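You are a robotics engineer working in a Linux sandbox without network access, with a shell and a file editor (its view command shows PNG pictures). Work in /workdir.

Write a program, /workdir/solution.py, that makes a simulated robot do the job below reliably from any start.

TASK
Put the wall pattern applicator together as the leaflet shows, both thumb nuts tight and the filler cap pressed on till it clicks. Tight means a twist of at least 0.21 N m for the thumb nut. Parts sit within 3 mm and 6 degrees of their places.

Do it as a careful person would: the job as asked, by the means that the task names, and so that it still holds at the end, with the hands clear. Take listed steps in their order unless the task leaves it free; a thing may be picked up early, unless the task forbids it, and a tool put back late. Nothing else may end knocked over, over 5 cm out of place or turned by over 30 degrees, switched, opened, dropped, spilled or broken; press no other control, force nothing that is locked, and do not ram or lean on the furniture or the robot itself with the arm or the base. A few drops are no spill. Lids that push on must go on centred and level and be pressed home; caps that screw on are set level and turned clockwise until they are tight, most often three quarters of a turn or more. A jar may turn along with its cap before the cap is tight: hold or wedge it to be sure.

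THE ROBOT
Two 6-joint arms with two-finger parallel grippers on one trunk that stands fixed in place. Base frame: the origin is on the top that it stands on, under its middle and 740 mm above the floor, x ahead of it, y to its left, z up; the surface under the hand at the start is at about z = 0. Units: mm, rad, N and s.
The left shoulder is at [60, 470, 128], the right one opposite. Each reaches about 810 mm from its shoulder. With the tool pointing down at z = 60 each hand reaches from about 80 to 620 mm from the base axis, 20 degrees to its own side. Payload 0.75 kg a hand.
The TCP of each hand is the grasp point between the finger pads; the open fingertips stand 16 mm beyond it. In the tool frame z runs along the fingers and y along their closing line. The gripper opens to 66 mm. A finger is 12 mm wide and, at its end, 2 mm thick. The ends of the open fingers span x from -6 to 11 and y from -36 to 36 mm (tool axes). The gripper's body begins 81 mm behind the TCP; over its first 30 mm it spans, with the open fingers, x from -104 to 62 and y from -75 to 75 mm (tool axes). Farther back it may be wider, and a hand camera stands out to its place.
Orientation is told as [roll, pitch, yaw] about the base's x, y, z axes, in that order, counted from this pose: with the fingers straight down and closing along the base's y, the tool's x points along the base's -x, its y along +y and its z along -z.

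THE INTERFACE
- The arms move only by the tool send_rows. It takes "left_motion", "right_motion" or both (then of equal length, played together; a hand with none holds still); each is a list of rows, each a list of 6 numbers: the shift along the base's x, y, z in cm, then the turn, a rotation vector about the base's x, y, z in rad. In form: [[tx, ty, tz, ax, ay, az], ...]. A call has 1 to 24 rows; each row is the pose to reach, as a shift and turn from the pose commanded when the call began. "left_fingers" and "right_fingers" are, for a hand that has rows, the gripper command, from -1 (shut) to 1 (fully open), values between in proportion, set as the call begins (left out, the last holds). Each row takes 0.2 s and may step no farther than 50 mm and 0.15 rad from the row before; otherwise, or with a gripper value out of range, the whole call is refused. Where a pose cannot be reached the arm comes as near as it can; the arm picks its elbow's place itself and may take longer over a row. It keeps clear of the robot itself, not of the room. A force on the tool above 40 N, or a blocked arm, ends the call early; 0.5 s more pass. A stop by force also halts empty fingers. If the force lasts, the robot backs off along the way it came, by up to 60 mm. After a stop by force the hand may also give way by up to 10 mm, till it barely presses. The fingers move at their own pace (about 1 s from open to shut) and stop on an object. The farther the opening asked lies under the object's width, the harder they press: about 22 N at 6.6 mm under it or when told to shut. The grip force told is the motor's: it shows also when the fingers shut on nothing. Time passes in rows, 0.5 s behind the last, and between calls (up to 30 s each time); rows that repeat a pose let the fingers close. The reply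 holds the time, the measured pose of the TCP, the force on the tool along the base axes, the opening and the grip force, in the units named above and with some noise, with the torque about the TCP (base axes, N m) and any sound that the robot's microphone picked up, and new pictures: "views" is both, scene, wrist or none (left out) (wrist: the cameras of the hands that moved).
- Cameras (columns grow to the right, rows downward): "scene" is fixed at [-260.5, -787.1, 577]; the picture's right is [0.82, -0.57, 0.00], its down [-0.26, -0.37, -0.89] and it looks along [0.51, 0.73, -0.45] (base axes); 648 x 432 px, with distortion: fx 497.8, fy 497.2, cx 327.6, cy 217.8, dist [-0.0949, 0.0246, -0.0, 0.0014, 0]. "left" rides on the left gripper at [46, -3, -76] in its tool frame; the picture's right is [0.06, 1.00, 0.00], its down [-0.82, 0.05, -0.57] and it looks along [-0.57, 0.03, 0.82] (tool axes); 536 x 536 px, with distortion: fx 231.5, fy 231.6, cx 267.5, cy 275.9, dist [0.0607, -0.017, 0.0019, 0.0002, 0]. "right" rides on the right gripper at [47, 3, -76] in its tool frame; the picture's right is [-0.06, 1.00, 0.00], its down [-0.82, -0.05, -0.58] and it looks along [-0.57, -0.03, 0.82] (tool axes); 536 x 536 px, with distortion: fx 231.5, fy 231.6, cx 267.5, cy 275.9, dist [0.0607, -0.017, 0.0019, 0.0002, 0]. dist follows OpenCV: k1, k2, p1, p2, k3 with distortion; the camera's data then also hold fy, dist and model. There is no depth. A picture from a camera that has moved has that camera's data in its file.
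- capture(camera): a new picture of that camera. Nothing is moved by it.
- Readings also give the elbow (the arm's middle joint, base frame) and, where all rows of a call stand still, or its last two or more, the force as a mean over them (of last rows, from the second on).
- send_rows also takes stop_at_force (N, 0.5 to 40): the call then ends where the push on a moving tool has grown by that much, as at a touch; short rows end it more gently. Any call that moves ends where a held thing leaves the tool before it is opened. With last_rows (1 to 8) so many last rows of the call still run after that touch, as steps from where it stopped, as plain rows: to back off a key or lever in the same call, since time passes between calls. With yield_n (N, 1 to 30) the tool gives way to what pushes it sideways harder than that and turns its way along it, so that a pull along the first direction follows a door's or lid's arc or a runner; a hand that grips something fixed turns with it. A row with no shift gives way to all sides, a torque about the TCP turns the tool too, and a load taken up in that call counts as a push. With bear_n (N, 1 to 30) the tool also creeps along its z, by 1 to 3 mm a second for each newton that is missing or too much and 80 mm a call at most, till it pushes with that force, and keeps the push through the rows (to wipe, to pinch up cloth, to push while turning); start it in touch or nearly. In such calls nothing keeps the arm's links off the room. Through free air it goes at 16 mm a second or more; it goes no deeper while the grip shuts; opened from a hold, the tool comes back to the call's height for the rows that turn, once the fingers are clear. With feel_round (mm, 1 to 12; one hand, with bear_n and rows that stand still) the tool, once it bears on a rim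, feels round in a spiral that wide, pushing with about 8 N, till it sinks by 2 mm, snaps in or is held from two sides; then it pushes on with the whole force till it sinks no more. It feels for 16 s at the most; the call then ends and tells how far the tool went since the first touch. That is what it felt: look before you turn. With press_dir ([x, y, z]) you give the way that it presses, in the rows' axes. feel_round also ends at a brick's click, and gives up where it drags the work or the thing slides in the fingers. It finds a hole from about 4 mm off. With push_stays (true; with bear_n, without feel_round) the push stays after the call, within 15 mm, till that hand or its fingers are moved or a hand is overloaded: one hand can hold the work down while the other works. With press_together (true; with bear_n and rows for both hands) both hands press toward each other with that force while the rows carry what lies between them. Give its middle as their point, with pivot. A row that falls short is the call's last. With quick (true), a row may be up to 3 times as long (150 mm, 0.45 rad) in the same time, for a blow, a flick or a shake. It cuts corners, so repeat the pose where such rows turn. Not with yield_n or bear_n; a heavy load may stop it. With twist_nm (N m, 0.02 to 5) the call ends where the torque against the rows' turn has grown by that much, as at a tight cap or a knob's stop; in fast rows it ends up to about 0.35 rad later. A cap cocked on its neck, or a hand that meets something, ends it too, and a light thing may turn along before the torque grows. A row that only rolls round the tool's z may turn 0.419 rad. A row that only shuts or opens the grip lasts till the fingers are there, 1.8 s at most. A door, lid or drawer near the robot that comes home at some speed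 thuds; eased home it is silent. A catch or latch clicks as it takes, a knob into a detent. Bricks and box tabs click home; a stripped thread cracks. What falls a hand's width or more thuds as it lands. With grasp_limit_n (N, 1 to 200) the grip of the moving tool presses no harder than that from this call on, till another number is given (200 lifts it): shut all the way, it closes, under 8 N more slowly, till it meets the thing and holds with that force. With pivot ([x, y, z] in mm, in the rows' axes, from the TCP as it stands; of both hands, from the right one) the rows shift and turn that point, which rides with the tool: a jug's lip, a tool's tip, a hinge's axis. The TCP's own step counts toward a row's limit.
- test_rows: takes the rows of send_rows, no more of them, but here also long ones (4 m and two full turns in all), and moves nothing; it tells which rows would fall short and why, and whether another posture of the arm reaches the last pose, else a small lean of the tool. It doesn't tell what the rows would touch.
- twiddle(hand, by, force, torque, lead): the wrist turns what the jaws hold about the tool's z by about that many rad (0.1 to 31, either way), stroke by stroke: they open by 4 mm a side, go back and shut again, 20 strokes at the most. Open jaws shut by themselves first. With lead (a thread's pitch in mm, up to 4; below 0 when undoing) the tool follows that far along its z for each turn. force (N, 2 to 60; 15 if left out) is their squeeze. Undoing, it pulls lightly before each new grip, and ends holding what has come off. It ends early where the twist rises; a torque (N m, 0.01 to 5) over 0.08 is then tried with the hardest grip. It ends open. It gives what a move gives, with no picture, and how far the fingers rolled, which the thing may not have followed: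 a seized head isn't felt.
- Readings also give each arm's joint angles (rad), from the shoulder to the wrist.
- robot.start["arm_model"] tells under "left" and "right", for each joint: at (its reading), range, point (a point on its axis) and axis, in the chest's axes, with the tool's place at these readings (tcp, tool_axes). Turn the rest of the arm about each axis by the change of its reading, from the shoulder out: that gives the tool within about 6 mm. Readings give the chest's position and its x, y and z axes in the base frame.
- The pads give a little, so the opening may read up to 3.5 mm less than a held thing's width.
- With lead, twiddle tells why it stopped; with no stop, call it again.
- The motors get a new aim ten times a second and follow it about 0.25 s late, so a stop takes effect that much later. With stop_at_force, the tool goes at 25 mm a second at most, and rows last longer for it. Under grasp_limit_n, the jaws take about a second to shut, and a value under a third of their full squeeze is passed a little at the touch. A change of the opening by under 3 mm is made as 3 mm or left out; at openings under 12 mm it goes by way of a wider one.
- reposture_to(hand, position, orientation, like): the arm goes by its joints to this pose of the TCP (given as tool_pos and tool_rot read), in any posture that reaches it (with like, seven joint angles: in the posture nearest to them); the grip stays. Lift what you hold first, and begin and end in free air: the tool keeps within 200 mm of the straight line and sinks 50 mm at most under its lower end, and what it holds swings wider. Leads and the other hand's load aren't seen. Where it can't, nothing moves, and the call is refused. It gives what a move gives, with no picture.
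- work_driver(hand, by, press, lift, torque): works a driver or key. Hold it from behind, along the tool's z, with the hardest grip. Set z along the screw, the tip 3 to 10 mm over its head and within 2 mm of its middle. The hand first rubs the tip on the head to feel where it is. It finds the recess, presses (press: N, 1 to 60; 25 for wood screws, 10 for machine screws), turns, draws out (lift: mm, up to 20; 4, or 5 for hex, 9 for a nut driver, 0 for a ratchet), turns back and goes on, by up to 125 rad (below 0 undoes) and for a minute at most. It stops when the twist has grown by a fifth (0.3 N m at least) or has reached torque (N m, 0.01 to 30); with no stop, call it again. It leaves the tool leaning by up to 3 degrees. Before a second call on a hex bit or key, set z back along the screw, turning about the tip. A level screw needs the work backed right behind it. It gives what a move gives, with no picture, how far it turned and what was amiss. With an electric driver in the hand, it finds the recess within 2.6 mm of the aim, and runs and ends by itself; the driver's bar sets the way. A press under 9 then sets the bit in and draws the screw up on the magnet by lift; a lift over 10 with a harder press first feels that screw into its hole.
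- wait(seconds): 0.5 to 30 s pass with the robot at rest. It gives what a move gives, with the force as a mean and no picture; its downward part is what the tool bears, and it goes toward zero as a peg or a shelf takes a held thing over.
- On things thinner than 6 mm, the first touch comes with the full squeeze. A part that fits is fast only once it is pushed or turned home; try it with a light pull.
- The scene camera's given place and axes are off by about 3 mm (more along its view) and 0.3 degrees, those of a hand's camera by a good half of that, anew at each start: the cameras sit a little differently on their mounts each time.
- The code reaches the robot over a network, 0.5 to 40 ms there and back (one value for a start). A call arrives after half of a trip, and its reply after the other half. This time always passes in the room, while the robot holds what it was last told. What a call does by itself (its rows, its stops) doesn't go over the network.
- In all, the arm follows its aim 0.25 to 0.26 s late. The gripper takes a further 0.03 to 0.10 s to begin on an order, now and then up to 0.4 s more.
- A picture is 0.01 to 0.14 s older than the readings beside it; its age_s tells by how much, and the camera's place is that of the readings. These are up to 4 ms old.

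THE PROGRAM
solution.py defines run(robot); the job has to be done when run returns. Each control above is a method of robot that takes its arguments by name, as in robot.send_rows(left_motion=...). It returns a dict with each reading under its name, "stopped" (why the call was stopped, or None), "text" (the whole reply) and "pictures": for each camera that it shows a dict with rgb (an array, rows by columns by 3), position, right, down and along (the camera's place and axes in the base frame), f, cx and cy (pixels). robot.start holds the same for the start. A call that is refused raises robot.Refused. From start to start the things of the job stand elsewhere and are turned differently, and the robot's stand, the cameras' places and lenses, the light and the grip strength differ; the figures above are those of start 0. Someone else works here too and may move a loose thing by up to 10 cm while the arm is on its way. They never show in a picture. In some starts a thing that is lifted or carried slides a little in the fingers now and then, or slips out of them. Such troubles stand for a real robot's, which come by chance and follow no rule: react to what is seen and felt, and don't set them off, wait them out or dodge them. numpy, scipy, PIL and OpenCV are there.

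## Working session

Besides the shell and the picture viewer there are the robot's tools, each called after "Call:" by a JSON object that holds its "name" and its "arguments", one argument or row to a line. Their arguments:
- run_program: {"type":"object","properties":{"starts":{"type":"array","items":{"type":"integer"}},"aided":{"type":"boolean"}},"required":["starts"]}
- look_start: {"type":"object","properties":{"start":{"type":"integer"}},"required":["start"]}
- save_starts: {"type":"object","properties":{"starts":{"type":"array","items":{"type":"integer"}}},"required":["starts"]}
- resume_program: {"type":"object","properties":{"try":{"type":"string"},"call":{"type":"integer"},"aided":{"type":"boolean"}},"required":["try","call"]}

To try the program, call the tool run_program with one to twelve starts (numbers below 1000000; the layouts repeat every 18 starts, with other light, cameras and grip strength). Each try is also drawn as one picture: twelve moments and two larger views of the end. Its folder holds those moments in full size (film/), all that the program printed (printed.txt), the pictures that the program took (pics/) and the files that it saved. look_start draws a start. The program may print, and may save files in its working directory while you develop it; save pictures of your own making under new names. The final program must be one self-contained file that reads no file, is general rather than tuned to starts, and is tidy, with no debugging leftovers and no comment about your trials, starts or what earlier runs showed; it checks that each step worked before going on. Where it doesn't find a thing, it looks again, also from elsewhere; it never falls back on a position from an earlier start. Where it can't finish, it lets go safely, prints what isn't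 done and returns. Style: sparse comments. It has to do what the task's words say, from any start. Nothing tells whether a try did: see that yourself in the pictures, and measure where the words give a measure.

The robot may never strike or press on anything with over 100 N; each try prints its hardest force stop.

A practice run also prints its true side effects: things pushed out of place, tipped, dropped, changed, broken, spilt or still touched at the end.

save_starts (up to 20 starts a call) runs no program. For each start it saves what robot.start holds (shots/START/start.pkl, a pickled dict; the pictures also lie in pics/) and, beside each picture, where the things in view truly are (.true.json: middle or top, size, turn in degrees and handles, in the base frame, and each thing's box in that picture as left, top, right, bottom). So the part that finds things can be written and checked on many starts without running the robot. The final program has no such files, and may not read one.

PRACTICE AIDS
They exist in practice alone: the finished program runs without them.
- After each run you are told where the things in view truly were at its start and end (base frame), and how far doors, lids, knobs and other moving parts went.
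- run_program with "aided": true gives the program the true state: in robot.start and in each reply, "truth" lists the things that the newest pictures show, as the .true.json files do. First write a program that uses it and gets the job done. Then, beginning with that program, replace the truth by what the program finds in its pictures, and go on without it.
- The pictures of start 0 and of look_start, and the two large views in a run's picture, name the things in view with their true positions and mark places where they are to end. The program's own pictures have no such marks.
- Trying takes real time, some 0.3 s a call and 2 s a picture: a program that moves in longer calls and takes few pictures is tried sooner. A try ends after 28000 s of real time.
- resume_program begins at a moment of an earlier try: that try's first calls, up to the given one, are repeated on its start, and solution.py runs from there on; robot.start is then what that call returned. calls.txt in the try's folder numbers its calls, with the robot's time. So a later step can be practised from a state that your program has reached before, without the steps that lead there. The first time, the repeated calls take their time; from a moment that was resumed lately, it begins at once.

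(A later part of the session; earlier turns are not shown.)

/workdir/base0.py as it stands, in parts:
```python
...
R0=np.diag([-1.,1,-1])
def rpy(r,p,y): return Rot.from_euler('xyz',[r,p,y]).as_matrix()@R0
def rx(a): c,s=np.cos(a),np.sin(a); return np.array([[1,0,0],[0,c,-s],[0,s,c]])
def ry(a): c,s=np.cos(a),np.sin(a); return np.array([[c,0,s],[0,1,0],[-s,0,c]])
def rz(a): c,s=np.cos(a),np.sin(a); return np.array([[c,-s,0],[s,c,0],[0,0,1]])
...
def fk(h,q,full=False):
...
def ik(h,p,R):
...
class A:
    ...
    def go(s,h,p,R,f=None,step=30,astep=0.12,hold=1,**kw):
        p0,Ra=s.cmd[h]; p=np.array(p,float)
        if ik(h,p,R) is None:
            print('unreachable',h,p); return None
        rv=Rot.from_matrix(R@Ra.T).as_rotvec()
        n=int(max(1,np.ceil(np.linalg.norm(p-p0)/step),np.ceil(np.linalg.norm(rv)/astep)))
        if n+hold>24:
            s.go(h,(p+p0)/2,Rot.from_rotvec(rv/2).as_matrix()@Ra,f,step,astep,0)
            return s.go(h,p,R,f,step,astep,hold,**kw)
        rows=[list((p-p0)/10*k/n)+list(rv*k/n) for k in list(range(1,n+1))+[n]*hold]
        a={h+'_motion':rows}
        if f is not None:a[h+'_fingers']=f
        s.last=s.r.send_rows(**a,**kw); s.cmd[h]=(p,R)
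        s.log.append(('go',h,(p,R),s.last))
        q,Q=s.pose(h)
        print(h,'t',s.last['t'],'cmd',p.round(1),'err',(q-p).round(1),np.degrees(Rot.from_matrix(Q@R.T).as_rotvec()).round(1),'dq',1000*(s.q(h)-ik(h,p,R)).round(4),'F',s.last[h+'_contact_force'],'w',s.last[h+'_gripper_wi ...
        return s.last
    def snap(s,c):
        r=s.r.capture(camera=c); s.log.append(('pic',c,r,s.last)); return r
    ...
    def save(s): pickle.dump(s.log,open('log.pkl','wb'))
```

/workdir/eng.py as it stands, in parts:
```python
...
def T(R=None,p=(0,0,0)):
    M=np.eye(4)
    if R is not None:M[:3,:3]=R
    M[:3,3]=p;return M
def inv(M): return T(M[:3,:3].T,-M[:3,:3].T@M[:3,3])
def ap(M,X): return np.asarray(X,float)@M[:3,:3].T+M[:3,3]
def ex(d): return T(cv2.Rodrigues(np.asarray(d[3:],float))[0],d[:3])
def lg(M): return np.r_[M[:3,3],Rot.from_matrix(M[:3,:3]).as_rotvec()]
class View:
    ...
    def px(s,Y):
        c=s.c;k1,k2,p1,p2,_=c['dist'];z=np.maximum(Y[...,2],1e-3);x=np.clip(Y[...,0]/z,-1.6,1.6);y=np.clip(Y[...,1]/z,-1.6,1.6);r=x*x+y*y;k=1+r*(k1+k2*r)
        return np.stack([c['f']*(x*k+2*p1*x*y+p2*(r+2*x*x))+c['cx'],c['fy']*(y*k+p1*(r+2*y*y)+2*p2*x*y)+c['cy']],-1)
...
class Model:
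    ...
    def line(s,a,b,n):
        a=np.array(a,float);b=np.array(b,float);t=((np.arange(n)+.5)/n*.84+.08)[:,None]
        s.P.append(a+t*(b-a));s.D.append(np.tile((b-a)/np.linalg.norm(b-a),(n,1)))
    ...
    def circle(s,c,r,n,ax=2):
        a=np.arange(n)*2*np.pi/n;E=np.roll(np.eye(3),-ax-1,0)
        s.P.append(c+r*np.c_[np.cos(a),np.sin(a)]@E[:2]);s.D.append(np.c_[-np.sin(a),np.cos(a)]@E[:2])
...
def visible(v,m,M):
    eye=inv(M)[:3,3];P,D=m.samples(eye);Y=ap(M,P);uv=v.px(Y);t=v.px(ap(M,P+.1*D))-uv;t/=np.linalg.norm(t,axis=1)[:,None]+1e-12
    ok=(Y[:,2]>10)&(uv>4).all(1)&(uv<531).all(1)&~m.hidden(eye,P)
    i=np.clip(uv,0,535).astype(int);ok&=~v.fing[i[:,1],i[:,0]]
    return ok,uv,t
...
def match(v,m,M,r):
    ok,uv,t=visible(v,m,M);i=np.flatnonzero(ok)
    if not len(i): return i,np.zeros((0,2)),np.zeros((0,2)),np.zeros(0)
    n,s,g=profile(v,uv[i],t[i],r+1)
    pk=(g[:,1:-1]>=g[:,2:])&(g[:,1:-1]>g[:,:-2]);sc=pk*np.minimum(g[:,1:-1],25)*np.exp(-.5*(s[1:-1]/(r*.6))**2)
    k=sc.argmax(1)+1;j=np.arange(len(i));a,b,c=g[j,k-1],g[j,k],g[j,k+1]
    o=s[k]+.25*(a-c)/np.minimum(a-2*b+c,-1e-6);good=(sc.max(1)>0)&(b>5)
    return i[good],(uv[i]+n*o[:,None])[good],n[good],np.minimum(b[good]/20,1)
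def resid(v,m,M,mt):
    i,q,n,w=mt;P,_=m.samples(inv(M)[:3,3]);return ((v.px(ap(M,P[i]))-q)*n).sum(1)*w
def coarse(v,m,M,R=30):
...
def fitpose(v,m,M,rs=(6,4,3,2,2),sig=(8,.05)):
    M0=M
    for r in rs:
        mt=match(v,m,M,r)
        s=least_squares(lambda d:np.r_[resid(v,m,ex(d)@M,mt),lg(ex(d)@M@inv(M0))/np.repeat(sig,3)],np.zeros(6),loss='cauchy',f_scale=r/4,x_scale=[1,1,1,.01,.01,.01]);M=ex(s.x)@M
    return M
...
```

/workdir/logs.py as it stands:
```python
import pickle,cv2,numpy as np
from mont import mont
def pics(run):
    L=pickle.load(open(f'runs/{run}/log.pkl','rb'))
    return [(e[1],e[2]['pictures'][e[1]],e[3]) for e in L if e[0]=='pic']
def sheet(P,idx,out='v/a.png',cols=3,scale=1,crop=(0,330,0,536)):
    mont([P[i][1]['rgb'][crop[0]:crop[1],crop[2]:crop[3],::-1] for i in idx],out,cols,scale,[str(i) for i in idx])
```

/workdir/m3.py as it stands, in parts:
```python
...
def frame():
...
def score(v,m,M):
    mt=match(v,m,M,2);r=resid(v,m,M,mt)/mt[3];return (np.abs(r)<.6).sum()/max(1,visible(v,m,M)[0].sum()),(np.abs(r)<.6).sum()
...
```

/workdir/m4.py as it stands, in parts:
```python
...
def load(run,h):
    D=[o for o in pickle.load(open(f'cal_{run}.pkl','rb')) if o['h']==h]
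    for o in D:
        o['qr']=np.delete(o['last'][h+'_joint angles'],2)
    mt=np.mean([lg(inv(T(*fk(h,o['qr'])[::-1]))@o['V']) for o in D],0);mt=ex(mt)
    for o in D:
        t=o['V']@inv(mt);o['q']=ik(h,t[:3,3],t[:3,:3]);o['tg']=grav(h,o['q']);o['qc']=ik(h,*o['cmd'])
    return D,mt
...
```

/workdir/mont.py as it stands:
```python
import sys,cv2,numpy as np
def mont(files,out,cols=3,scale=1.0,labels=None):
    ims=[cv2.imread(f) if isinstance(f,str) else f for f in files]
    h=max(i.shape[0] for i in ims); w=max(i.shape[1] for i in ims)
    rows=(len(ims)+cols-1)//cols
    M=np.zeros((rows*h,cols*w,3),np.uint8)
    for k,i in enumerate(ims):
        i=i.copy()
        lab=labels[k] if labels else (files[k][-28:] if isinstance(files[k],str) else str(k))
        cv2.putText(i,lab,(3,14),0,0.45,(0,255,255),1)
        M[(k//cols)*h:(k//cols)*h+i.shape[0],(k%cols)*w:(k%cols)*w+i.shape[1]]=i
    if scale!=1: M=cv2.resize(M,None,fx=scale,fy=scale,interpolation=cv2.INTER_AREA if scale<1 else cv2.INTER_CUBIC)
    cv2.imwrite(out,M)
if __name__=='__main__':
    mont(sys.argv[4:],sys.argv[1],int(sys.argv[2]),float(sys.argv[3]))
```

View /workdir/v/a.png

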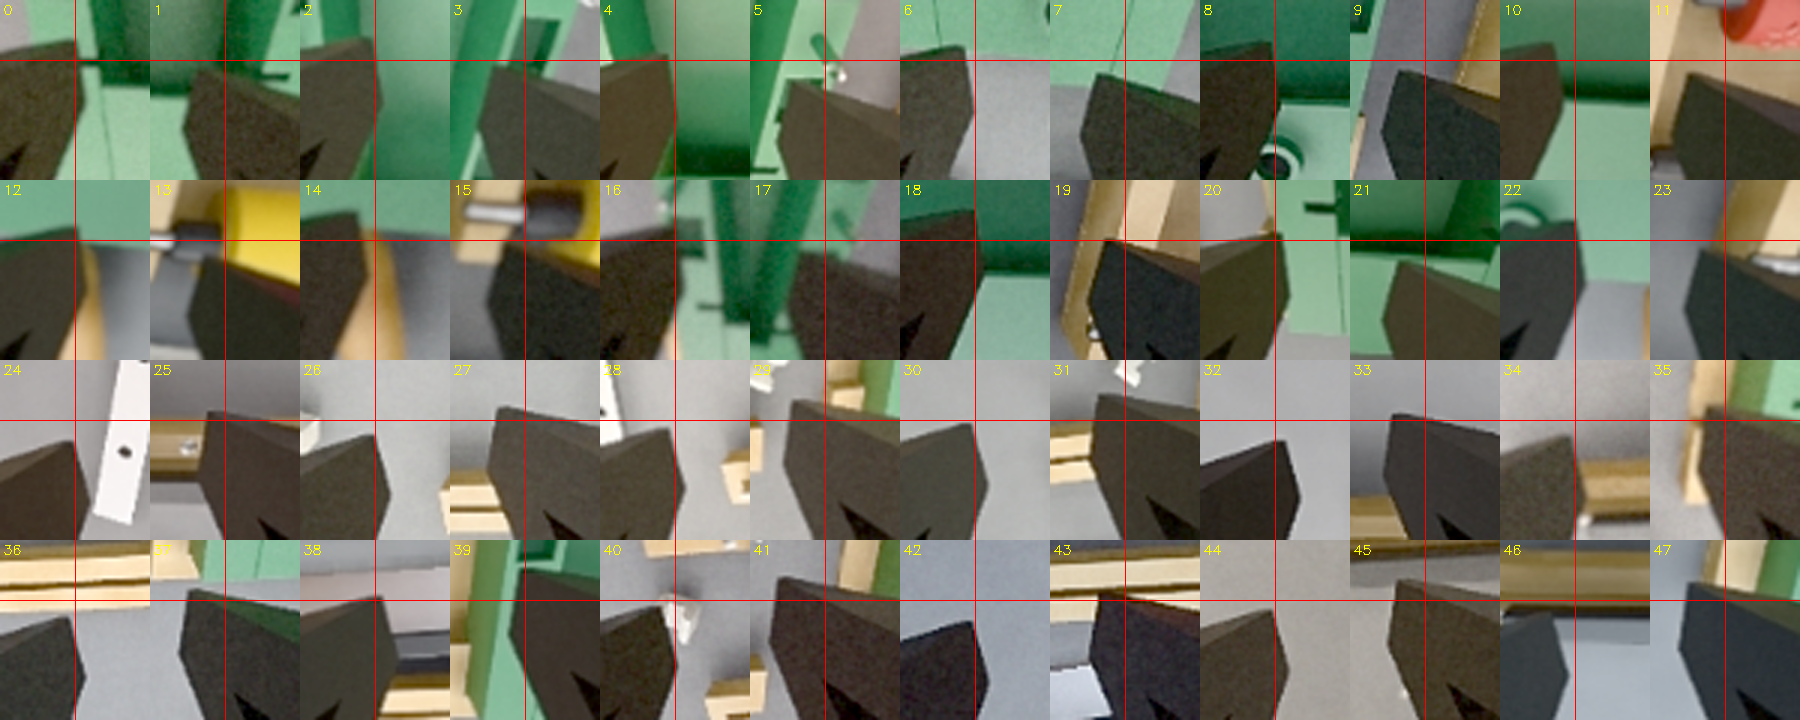

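```bash
cd /workdir; sed -i "s/^        print(h,'t'/        if 0:print(h,'t'/" base0.py; cp base0.py solution.py; cat >> solution.py <<'E'
def run(robot):
    a=A(robot);rng=np.random.default_rng(5)
    F=[np.array(t['centre'])+[-72,0,0] for t in robot.start['truth'] if t['name']=='applicator frame'][0]
    Wp=[np.array(t['centre']) for t in robot.start['truth'] if t['name']=='paint wiper'][0]
    a.go('right',(300,-420,300),rpy(0,0,0.3))
    for h in('left','right'):
        n=0;sg=1 if h=='left' else -1
        while n<12:
            p=np.array([rng.uniform(180,430),F[1]+sg*rng.uniform(-110,230),rng.uniform(135,200)])
            d=F-p;yaw=np.arctan2(d[1],d[0])+rng.normal()*.5
            if np.hypot(*d[:2])<120: yaw=rng.uniform(-2,2)
            R=rz(yaw)@rx(rng.normal()*.15)@ry(-rng.uniform(-.25,.5))@R0
            q=ik(h,p,R)
            if q is None or q[2]<.5 or q[4]<.6 or abs(q[5]-a.q(h)[5])>2.2 or abs(q[5])>2.6: continue
            c=p+R@[46,0,-76];e=R.T@(F-c);e/=np.linalg.norm(e)
            if e@[-.3,0,.954]<.9: continue
            a.go(h,p,R);a.snap(h);n+=1
        if h=='left':
            for p,o in[((243,285,100),(0,-.2,0)),((333,285,100),(0,-.2,0)),((400,285,110),(0,-.2,0)),((333,465,100),(0,-.2,0)),((351,300,110),(0,0,-1.57)),((351,230,110),(0,-.4,1.57))]:
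                a.go(h,p,rpy(*o));a.snap(h)
            a.go(h,(250,sg*420,300),rpy(0,0,0))
    for d,o in[((-40,0,130),(0,0,0)),((-30,80,60),(0,-.3,0)),((-30,-80,60),(0,-.3,0)),((0,-130,60),(0,-.3,1.57)),((0,-30,90),(0,0,1.57)),((0,80,80),(0,0,1.57)),((-20,-100,70),(0,-.3,.8))]:
        if a.go('right',Wp+d,rpy(*o)): a.snap('right')
    a.go('right',(250,-330,150),rpy(0,0.3,0))
    for f in(1,.5,0,-.5,-1,1):
        a.go('right',(250,-330,150),rpy(0,0.3,0),f,hold=8);a.snap('right')
    a.go('right',(220,-230,230),rpy(0,-.9,1.57))
    a.go('left',(250,200,250),rpy(0,0,0))
    for y in(0,-.8,-1.57,-2.4,-3.1):
        a.go('left',(220,-20,220),rpy(0,0,y));a.snap('right')
    a.go('right',(220,-170,170),rpy(0,-.9,1.57))
    for y in(-3.1,-1.57,0):
        a.go('left',(220,-20,220),rpy(0,0,y));a.snap('right')
    a.save()
E
```

```text
(no output)
```

Call:
{"name": "run_program", "arguments": {
  "starts": [0,13],
  "aided": true
}}

```text
start 0: the program ran to its end; ended at 146 s after 109 calls; force stops 0; side effects: none; picture: runs/006_start0/film.png
truly, at the start (base frame, mm): bearing block middle [219.0, -264.0, 13.0], turned 48.0 degrees; bearing block middle [549.0, -219.0, 13.0], turned -92.0 degrees; bearing block middle [115.0, -191.0, 13.0], turned -117.0 degrees; bearing block middle [62.0, -175.0, 13.0], turned -22.0 degrees; bearing block middle [322.0, -322.0, 13.0], turned -143.0 degrees; bearing block middle [384.0, -97.0, 13.0], turned -116.0 degrees; pattern roller middle [351.0, 375.0, 40.0], turned -90.0 degrees; sponge roller middle [441.0, 375.0, 40.0], turned -90.0 degrees; scoop roller middle [261.0, 375.0, 40.0], turned -90.0 degrees; keeper bar middle [436.0, -403.0, 5.0], turned 70.0 degrees; keeper bar middle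 [299.0, -157.0, 5.0], turned -165.0 degrees; paint wiper middle [461.0, -210.0, 28.0], turned -90.0 degrees; thumb nut middle [610.0, -180.0, 8.0], turned 58.0 degrees; thumb nut middle [135.0, 62.0, 8.0], turned 88.0 degrees; filler cap middle [584.0, -39.0, 8.0], turned -50.0 degrees; applicator frame middle [387.0, 80.0, 48.0], turned -90.0 degrees
truly, at the end (base frame, mm): bearing block middle [219.0, -264.0, 13.0], turned 48.0 degrees; bearing block middle [549.0, -219.0, 13.0], turned -92.0 degrees; bearing block middle [115.0, -191.0, 13.0], turned -117.0 degrees; bearing block middle [62.0, -175.0, 13.0], turned -22.0 degrees; bearing block middle [322.0, -322.0, 13.0], turned -143.0 degrees; bearing block middle [384.0, -97.0, 13.0], turned -116.0 degrees; pattern roller middle [351.0, 375.0, 40.0], turned -90.0 degrees; sponge roller middle [441.0, 375.0, 40.0], turned -90.0 degrees; scoop roller middle [261.0, 375.0, 40.0], turned -90.0 degrees; keeper bar middle [436.0, -403.0, 5.0], turned 70.0 degrees; keeper bar middle [299.0, -157.0, 5.0], turned -165.0 degrees; paint wiper middle [461.0, -210.0, 28.0], turned -90.0 degrees; thumb nut middle [610.0, -180.0, 8.0], turned 58.0 degrees; thumb nut middle [135.0, 62.0, 8.0], turned 88.0 degrees; applicator frame middle [387.0, 80.0, 48.0], turned -90.0 degrees; concealed hinge middle [282.0, -493.0, 26.0], turned -90.0 degrees

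start 13: the program ran to its end; ended at 148 s after 109 calls; force stops 0; side effects: none; picture: runs/006_start13/film.png
truly, at the start (base frame, mm): bearing block middle [173.0, 83.0, 13.0], turned 30.0 degrees; bearing block middle [121.0, 85.0, 13.0], turned 72.0 degrees; bearing block middle [521.0, -156.0, 13.0], turned 121.0 degrees; bearing block middle [277.0, -422.0, 13.0], turned -63.0 degrees; bearing block middle [352.0, -395.0, 13.0], turned 37.0 degrees; bearing block middle [170.0, -323.0, 13.0], turned 50.0 degrees; pattern roller middle [351.0, 375.0, 40.0], turned -90.0 degrees; sponge roller middle [441.0, 375.0, 40.0], turned -90.0 degrees; scoop roller middle [261.0, 375.0, 40.0], turned -90.0 degrees; keeper bar middle [183.0, -187.0, 5.0], turned -60.0 degrees; keeper bar middle [283.0, -316.0, 5.0], turned 175.0 degrees; paint wiper middle [399.0, -183.0, 5.0], turned 83.0 degrees; thumb nut middle [326.0, -199.0, 8.0], turned 179.0 degrees; thumb nut middle [609.0, -171.0, 8.0], turned -86.0 degrees; filler cap middle [444.0, -378.0, 8.0], turned 49.0 degrees; applicator frame middle [387.0, 80.0, 48.0], turned -90.0 degrees
truly, at the end (base frame, mm): bearing block middle [173.0, 83.0, 13.0], turned 30.0 degrees; bearing block middle [121.0, 85.0, 13.0], turned 72.0 degrees; bearing block middle [521.0, -156.0, 13.0], turned 121.0 degrees; bearing block middle [277.0, -422.0, 13.0], turned -63.0 degrees; bearing block middle [352.0, -395.0, 13.0], turned 37.0 degrees; bearing block middle [170.0, -323.0, 13.0], turned 50.0 degrees; pattern roller middle [351.0, 375.0, 40.0], turned -90.0 degrees; sponge roller middle [441.0, 375.0, 40.0], turned -90.0 degrees; scoop roller middle [261.0, 375.0, 40.0], turned -90.0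 degrees; keeper bar middle [183.0, -187.0, 5.0], turned -60.0 degrees; keeper bar middle [283.0, -316.0, 5.0], turned 175.0 degrees; paint wiper middle [399.0, -183.0, 5.0], turned 83.0 degrees; thumb nut middle [326.0, -199.0, 8.0], turned 179.0 degrees; thumb nut middle [609.0, -171.0, 8.0], turned -86.0 degrees; filler cap middle [444.0, -378.0, 8.0], turned 49.0 degrees; applicator frame middle [387.0, 80.0, 48.0], turned -90.0 degrees
```

```bash
cd /workdir
python3 - <<'E'
from logs import *
P=pics('006_start0');Q=pics('006_start13');print(len(P),[p[2]['right_gripper_width'] for p in P[37:43]])
g=lambda p:(255*(p[1]['rgb'][:,:,::-1]/255)**.6).astype('u1')
mont([g(P[i])[:400] for i in (43,44,45,47,48,49)]+[g(P[i])[136:] for i in(37,39,41)],'v/a.png',3,1.1)
E
```

```text
51 [66.0, 50.0, 33.0, 17.0, 0.0, 66.0]
```

View /workdir/v/a.png

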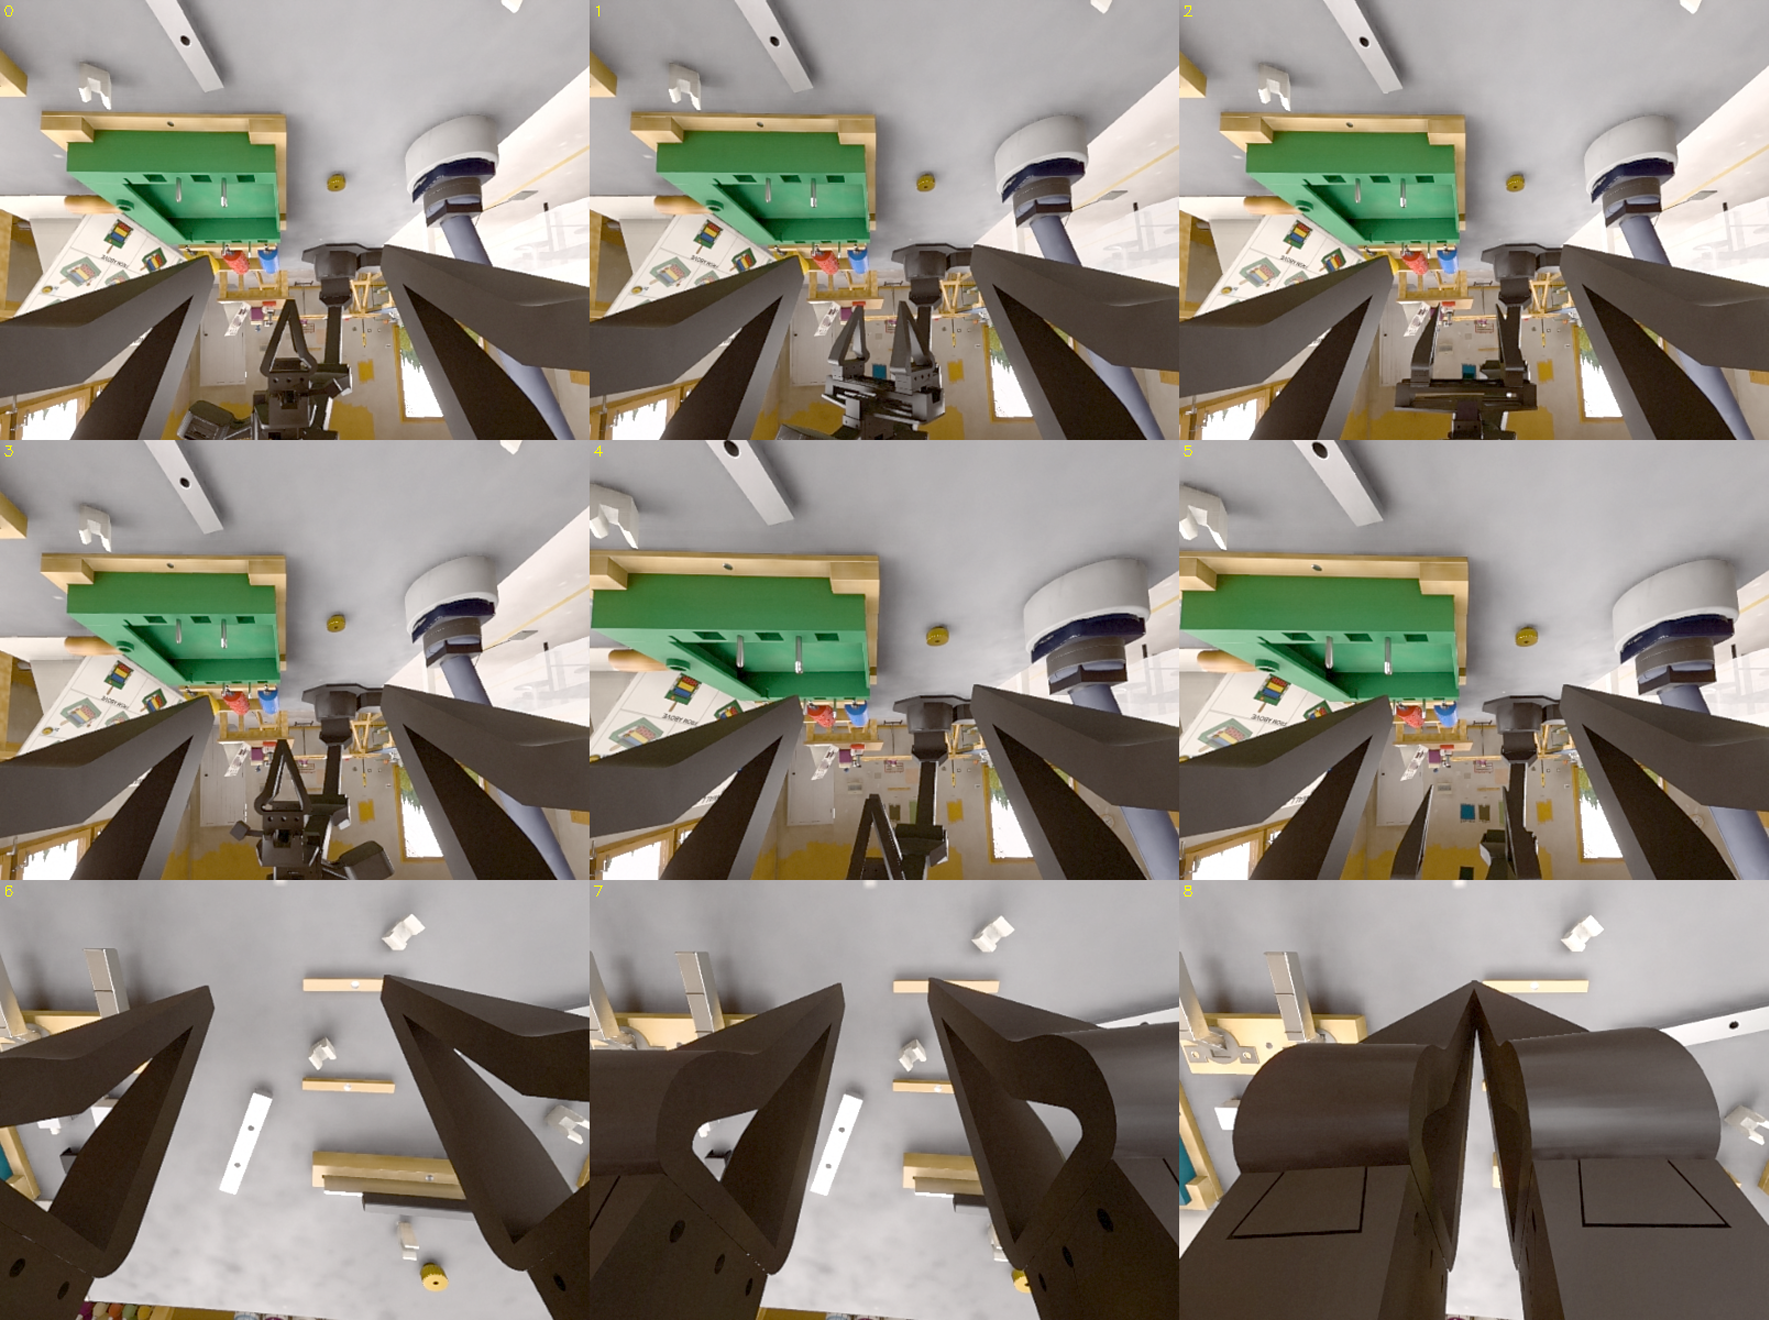

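```bash
cd /workdir; cat > cal.py <<'E'
from eng import *
from m3 import frame,score
def calib(run,Fp,idx,h):
    P=pics(run);m=frame();F=T(None,Fp);D=[]
    for i in idx:
        v=View(P[i][1]);best=(0,)
        for C in [v.T,v.T@ex([0,0,0,.05,0,0]),v.T@ex([0,0,0,-.05,0,0]),v.T@ex([0,0,0,0,.05,0]),v.T@ex([0,0,0,0,-.05,0])]:
            M=fitpose(v,m,coarse(v,m,inv(C)@F),(6,4,3,2,1.5));s=score(v,m,M)
            if s[0]>best[0]: best=(s[0],s[1],M)
            if s[0]>.75: break
        M=best[2];mt=match(v,m,M,1.5);r0=resid(v,m,M,mt);J=np.array([(resid(v,m,ex(np.eye(6)[k]*1e-5)@M,mt)-r0)/1e-5 for k in range(6)]).T
        H=J.T@J/.25/4;Cv=np.linalg.inv(H)+np.diag([.2**2]*3+[.0005**2]*3)
        if best[0]>.7:D.append((v.T,F@inv(M),np.linalg.cholesky(np.linalg.inv(Cv)).T))
    mt=ex(np.mean([lg(inv(T(*fk(h,np.delete(p[2][h+'_joint angles'],2))[::-1]))@View(p[1]).T) for p in P if p[0]==h],0))
    def qq(V): t=V@inv(mt);return ik(h,t[:3,3],t[:3,:3])
    def tool(x,q): return T(None,x[6:9])@T(*fk(h,q+x[:6])[::-1])
    def pred(x,V): return tool(x,qq(V))@mt@ex(x[9:15])
    s=least_squares(lambda x:np.r_[np.concatenate([L@lg(inv(C)@pred(x,V)) for V,C,L in D]),x/np.r_[[.05]*6,[5]*3,[1.5]*3,[.003]*3]],np.zeros(15))
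    print(h,len(D),s.x[:6]*1e3,s.x[6:12],s.x[12:]*1e3,s.fun.std())
    return {i:(pred(s.x,View(p[1]).T),tool(s.x,qq(View(p[1]).T))) for i,p in enumerate(P) if p[0]==h},s.x
if __name__=='__main__':
    for run in('006_start0','006_start13'):
        a,xl=calib(run,(315,80,2),range(12),'left');b,xr=calib(run,(315,80,2),range(18,30),'right');pickle.dump(({**a,**b},xl,xr),open(f'cam_{run}.pkl','wb'))
    a,xl=calib('004_start0',(315,80,2),[0,1,2,3,4,5,6,7,8,9,10,11,12,13,14,15,16,19,20,21,24],'left');b,xr=calib('004_start0',(315,80,2),[25,26,27,28,29,30,47],'right');pickle.dump(({**a,**b},xl,xr),open(f'cam_004_start0.pkl','wb'))
E
python3 cal.py; cat > m7.py <<'E'
from eng import *
run='006_start0';P=pics(run);C,xl,xr=pickle.load(open(f'cam_{run}.pkl','rb'));ims=[]
for i,ax,off in((43,0,-40),(45,1,20),(48,0,40),(49,1,10)):
    v=View(P[i][1]);tl=T(None,xl[6:9])@T(*fk('left',np.delete(P[i][2]['left_joint angles'],2)+xl[:6])[::-1])
    a,z=np.meshgrid(np.arange(-120,120,.5),np.arange(-190,30,.5));X=np.zeros(a.shape+(3,));X[...,ax]=a;X[...,2]=z;X[...,1-ax]=off
    uv=v.px(ap(inv(C[i][0])@tl,X)).astype('f4');im=cv2.remap((255*(v.rgb[:,:,::-1]/255)**.5).astype('u1'),uv,None,cv2.INTER_CUBIC)
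    im=cv2.resize(im,None,fx=1.6,fy=1.6)
    for k in range(-120,120,20): cv2.line(im,(int((k+120)*3.2),0),(int((k+120)*3.2),704),(0,0,255) if k==0 else (200,200,0))
    for k in range(-180,30,20): cv2.line(im,(0,int((k+190)*3.2)),(768,int((k+190)*3.2)),(0,0,255) if k==0 else (200,200,0))
    ims.append(im);print(ap(inv(tl),C[i][0][:3,3]))
mont(ims,'v/a.png',2)
E
python3 m7.py
```

```text
left 11 [ -6.54   1.63   0.67  23.1    3.72 -13.13] [ 1.02  1.37  0.78  0.06  0.84 -1.99] [-1.14 -0.23 -0.12] 0.8819266318206624
right 11 [ 13.1    2.12   4.67 -50.49  25.77 -26.64] [ 4.9   1.77  0.26 -0.8  -0.81  0.38] [0.87 1.2  0.91] 2.459217647695398
left 9 [ 14.3    1.02  -4.48 -44.61  36.18 -51.71] [ 5.72 -1.89  0.22 -1.11  0.63  1.7 ] [-1.48  0.52  0.85] 1.0440374658641425
right 11 [ 16.99   8.06   5.52 -63.14   9.26  38.04] [ 3.3   2.99  2.9  -0.21 -0.7  -2.3 ] [-3.35 -1.19 -0.62] 1.4065338687441986
left 19 [ -9.78   2.15  -1.61  25.25   5.59 -16.  ] [ 0.4   1.04  0.45 -0.16  1.1  -2.31] [-0.47  0.51  0.46] 1.4988055590381741
right 7 [ 13.2    4.17   6.87 -49.95  20.71 -26.98] [ 4.61  1.75  2.64 -1.36 -1.57  0.42] [-0.37  0.54  0.57] 1.1565416055555806
[  -5.34 -303.06  -15.67]
[-301.47    6.31  -18.36]
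[ -6.7  243.93  32.57]
[-239.65    9.85   28.91]
```

View /workdir/v/a.png

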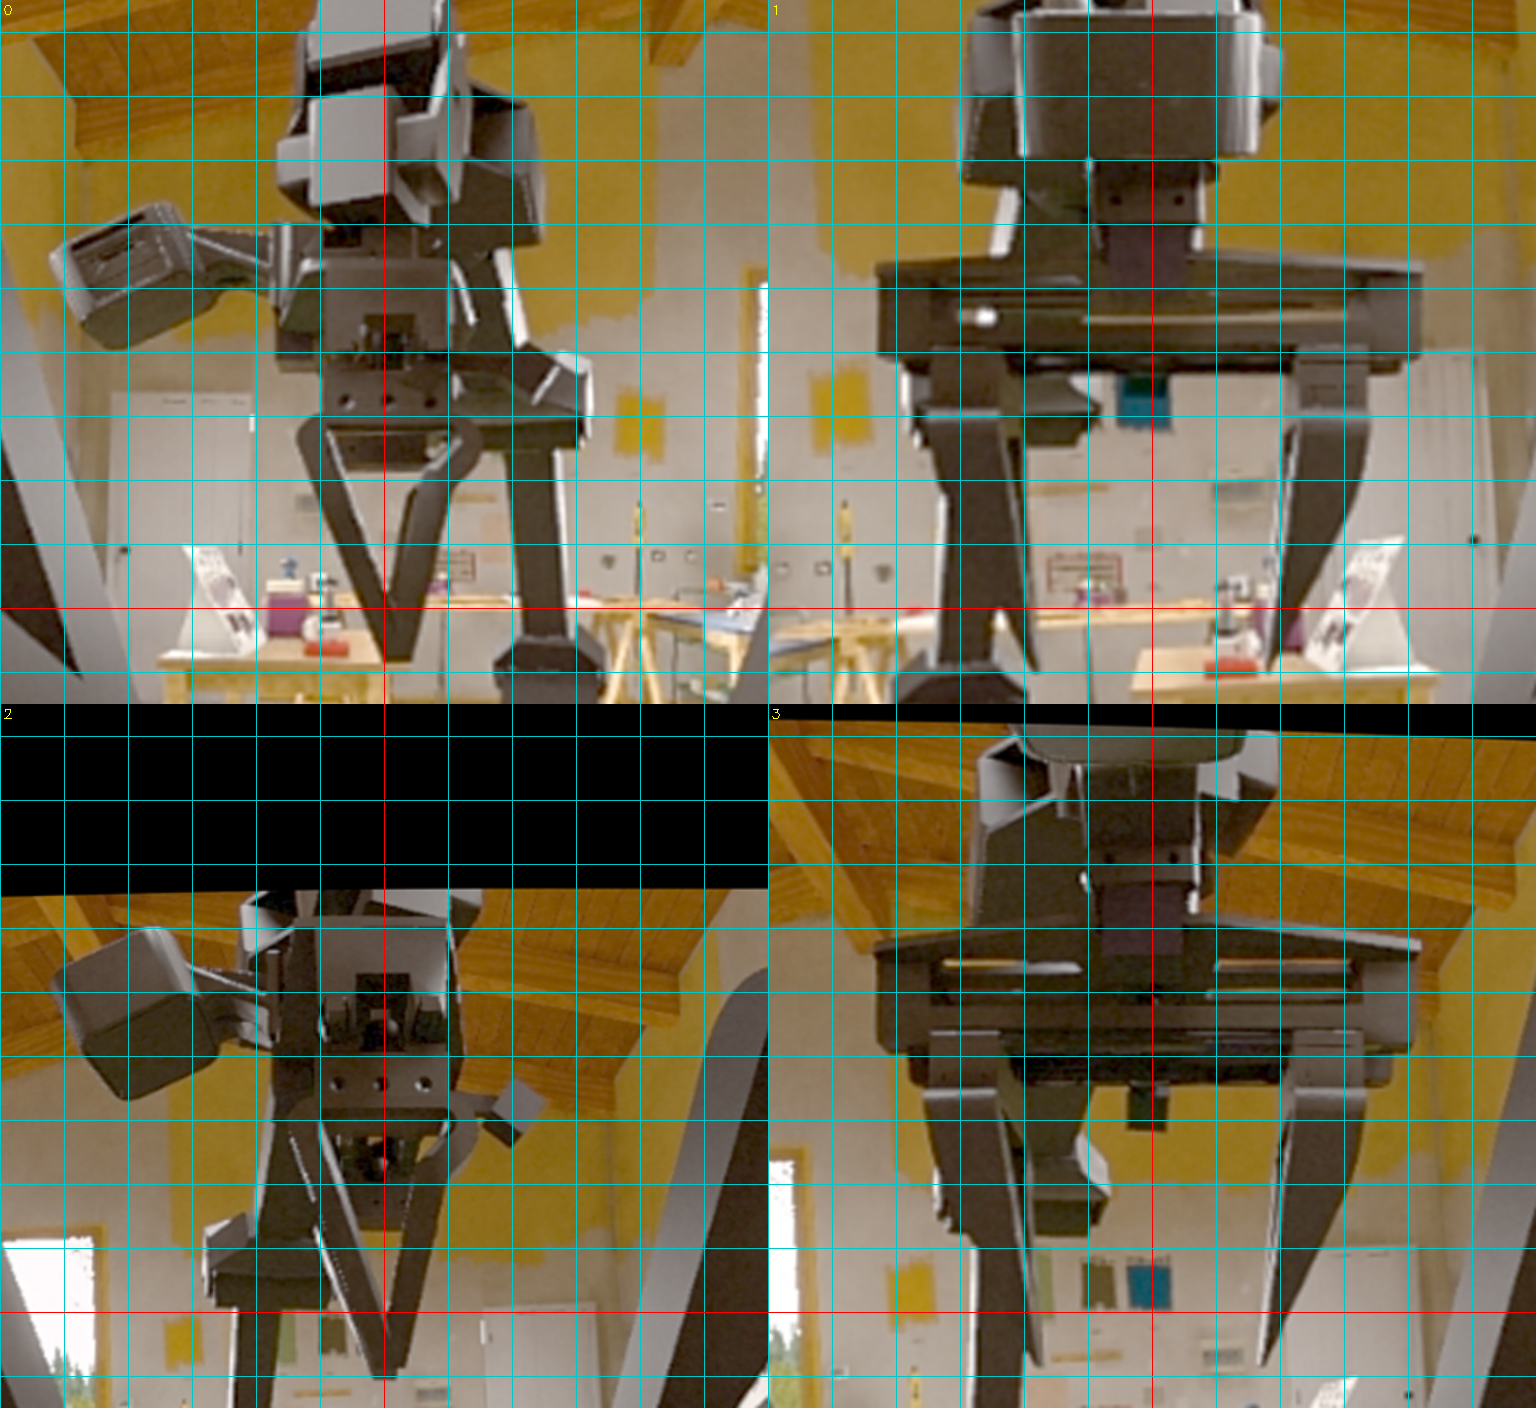

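```bash
cd /workdir
cat > m8.py <<'E'
from eng import *
run='006_start0';P=pics(run);C,xl,xr=pickle.load(open(f'cam_{run}.pkl','rb'))
G=dict(ax=7,ay=1,az=16.5,bx=17,by=21,cx=-1,cy=0,cz=16.5,dx=-24,dy=6)
def fing(g,w):
    m=Model()
    for s in(-1,1):
        A=(g['ax'],s*(w/2+g['ay']),g['az']);B=(g['bx'],s*(w/2+g['by']),-25);Cc=(g['cx'],s*(w/2+g['cy']),g['cz']);D=(g['dx'],s*(w/2+g['dy']),-45)
        m.line(A,B,30);m.line(Cc,D,40);m.line((g['ax'],s*(w/2+g['cy']),g['cz']),Cc,6)
    return m
vs=[View(P[i][1]) for i in(37,38,39,40)];ws=[P[i][2]['right_gripper_width'] for i in(37,38,39,40)]
for v in vs:v.fing[:]=False
M=inv(C[37][0])@C[37][1];g=G;print(inv(M))
free=list(G)
for r in(12,8,5,3,2):
    mts=[match(v,fing(g,w),M,r) for v,w in zip(vs,ws)]
    s=least_squares(lambda x:np.r_[np.concatenate([resid(v,fing(dict(zip(free,x)),w),M,mt) for v,w,mt in zip(vs,ws,mts)]),(x-list(G.values()))*.1],list(g.values()),loss='cauchy',f_scale=r/4);g=dict(zip(free,s.x))
print({k:round(float(x),2) for k,x in g.items()},np.median(np.abs(s.fun)))
ims=[]
for v,w in zip(vs,ws):
    ok,uv,t=visible(v,fing(g,w),M);im=cv2.resize((255*(v.rgb[:,:,::-1]/255)**.5).astype('u1'),None,fx=1.5,fy=1.5)
    for q in uv: cv2.circle(im,tuple(((q+.5)*1.5).astype(int)),1,(0,0,255),-1)
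    ims.append(im[300:750])
mont(ims,'v/a.png',2)
MT={};
for h in('left','right'):
  out=[];gv=[]
  for st in range(18):
    d=pickle.load(open(f'shots/{st}/start.pkl','rb'));v=View(d['pictures'][h]);v.fing[:]=False
    M0=inv(v.T)@T(rpy(*d[h+'_tool_rot']),d[h+'_tool_pos']);m=fing(g,66)
    M1=fitpose(v,m,M0,(8,5,3,2,2),(3,.002));out.append(lg(inv(M1)));gv.append(lg(inv(M0)))
    if st in(0,1,9,12,13):print(h,st,(out[-1]-gv[-1])[:3],score if 0 else '',len(match(v,m,M1,1)[0]))
  out=np.array(out);gv=np.array(gv);print(h,(out-gv).mean(0),(out-gv).std(0),out.std(0),gv.mean(0))
E
python3 m8.py
```

```text
[[ -0.06  -0.82  -0.57  46.32]
 [  1.    -0.05  -0.03   2.71]
 [ -0.    -0.58   0.82 -74.56]
 [  0.     0.     0.     1.  ]]
{'ax': 6.65, 'ay': 3.12, 'az': 17.27, 'bx': 14.9, 'by': 22.23, 'cx': -4.52, 'cy': 0.77, 'cz': 19.8, 'dx': -27.32, 'dy': 7.11} 0.6805967394925949
left 0 [-1.53 -0.39  0.03]  151
left 1 [-1.3   0.34 -0.28]  146
left 9 [ 1.32 -4.44  6.64]  119
left 12 [ 0.31  3.23 -3.41]  94
left 13 [-3.24 -1.7   3.19]  145
left [-0.94 -0.49  1.73 -0.01 -0.   -0.01] [1.79 1.51 2.23 0.02 0.02 0.02] [1.79 1.51 2.25 0.02 0.02 0.02] [ 46.41  -2.79 -76.01  -0.49  -0.46   1.46]
right 0 [-0.93 -1.31  2.89]  152
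right 1 [-1.21  0.64  0.58]  152
right 9 [0.58 0.57 1.37]  150
right 12 [-1.04 -0.74  2.14]  151
right 13 [-0.52 -0.77  0.02]  149
right [-1.2   0.63  1.04  0.   -0.    0.  ] [1.13 2.87 2.2  0.01 0.01 0.02] [1.18 2.73 2.14 0.01 0.01 0.02] [ 46.68   2.68 -75.78  -0.47  -0.5    1.58]
```

View /workdir/v/a.png

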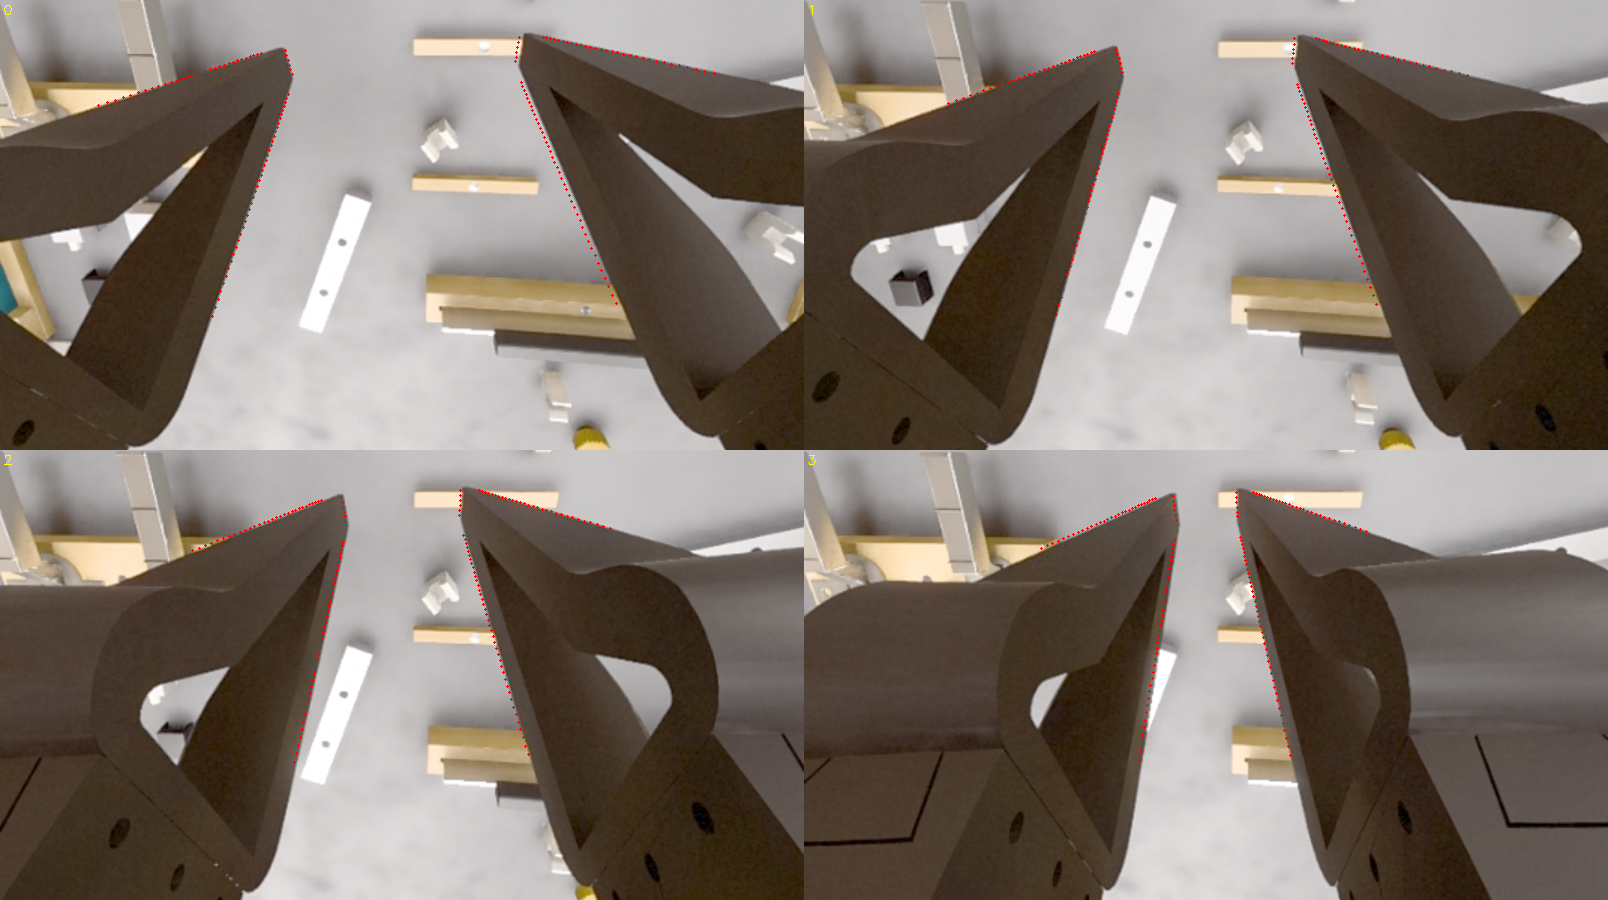

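```bash
cd /workdir; cat > m8.py <<'E'
from eng import *
G=dict(ax=7,ay=2,az=16.5,bx=15,by=21,cx=-3,cy=0,dx=-26,dy=6)
def fing(g,w):
    m=Model()
    for s in(-1,1):
        A=(g['ax'],s*(w/2+g['ay']),g['az']);B=(g['bx'],s*(w/2+g['by']),-25);Cc=(g['cx'],s*(w/2+g['cy']),g['az']);D=(g['dx'],s*(w/2+g['dy']),-45)
        m.line(A,B,30);m.line(Cc,D,40);m.line((g['ax'],s*(w/2+g['cy']),g['az']),Cc,10)
    return m
items=[];Ms=[]
def add(c,d,h,k):
    v=View(c);v.fing[:]=False;items.append((v,d[h+'_gripper_width'],k))
    if k==len(Ms): Ms.append(inv(v.T)@T(rpy(*d[h+'_tool_rot']),d[h+'_tool_pos']))
for k,run in enumerate(('006_start0','006_start13')):
    P=pics(run)
    for i in(37,38,39,40): add(P[i][1],P[i][2],'right',k)
for st in range(1,18):
  for h in('right','left'):
    d=pickle.load(open(f'shots/{st}/start.pkl','rb'));add(d['pictures'][h],d,h,len(Ms))
free=list(G);n=len(G);x=np.r_[list(G.values()),np.zeros(6*len(Ms))]
MM=lambda x,k:Ms[k]@ex(x[n+6*k:n+6*k+6])
for r in(10,8,5,3,2,2):
    g=dict(zip(free,x));mts=[match(v,fing(g,w),MM(x,k),r) for v,w,k in items]
    for it in range(3):
        H=np.diag(np.r_[[.01]*n,np.tile([.5]*3+[1e5]*3,len(Ms))]*.3);b=-H@(x-np.r_[list(G.values()),np.zeros(6*len(Ms))]);al=[]
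        for (v,w,k),mt in zip(items,mts):
            ix=np.r_[:n,n+6*k:n+6*k+6];f=lambda x:resid(v,fing(dict(zip(free,x)),w),MM(x,k),mt);r0=f(x)
            J=np.array([(f(x+1e-5*(np.arange(len(x))==j))-r0)/1e-5 for j in ix]).T;wt=.2/(1+(r0/r*4)**2);H[np.ix_(ix,ix)]+=J.T@(J*wt[:,None]);b[ix]-=J.T@(wt*r0);al+=list(r0)
        x=x+np.linalg.solve(H,b)
print({k:round(float(a),2) for k,a in zip(free,x)},np.median(np.abs(al)));d=x[n:].reshape(-1,6)*[1,1,1,1e3,1e3,1e3];print(-d[:6],d.std(0),d.mean(0))
E
python3 m8.py
```

```text
{'ax': 8.42, 'ay': 1.88, 'az': 16.6, 'bx': 16.65, 'by': 20.32, 'cx': -1.4, 'cy': -0.08, 'dx': -23.56, 'dy': 6.02} 0.09044539407932066
[[ 0.98 -1.74  1.98  2.21  0.57  1.7 ]
 [ 0.89 -1.   -1.58  2.71  0.53 -0.1 ]
 [ 0.17  0.35 -0.89  2.27 -0.88 -1.  ]
 [ 0.4   0.86 -1.5  -2.4   0.55  0.61]
 [-0.69  1.52 -0.99 -1.1  -0.78  0.27]
 [ 1.98  0.82  0.59 -2.33  0.68 -1.  ]] [1.32 1.15 1.66 1.63 0.64 1.98] [ 0.   -0.26 -0.    0.17  0.01  0.05]
```

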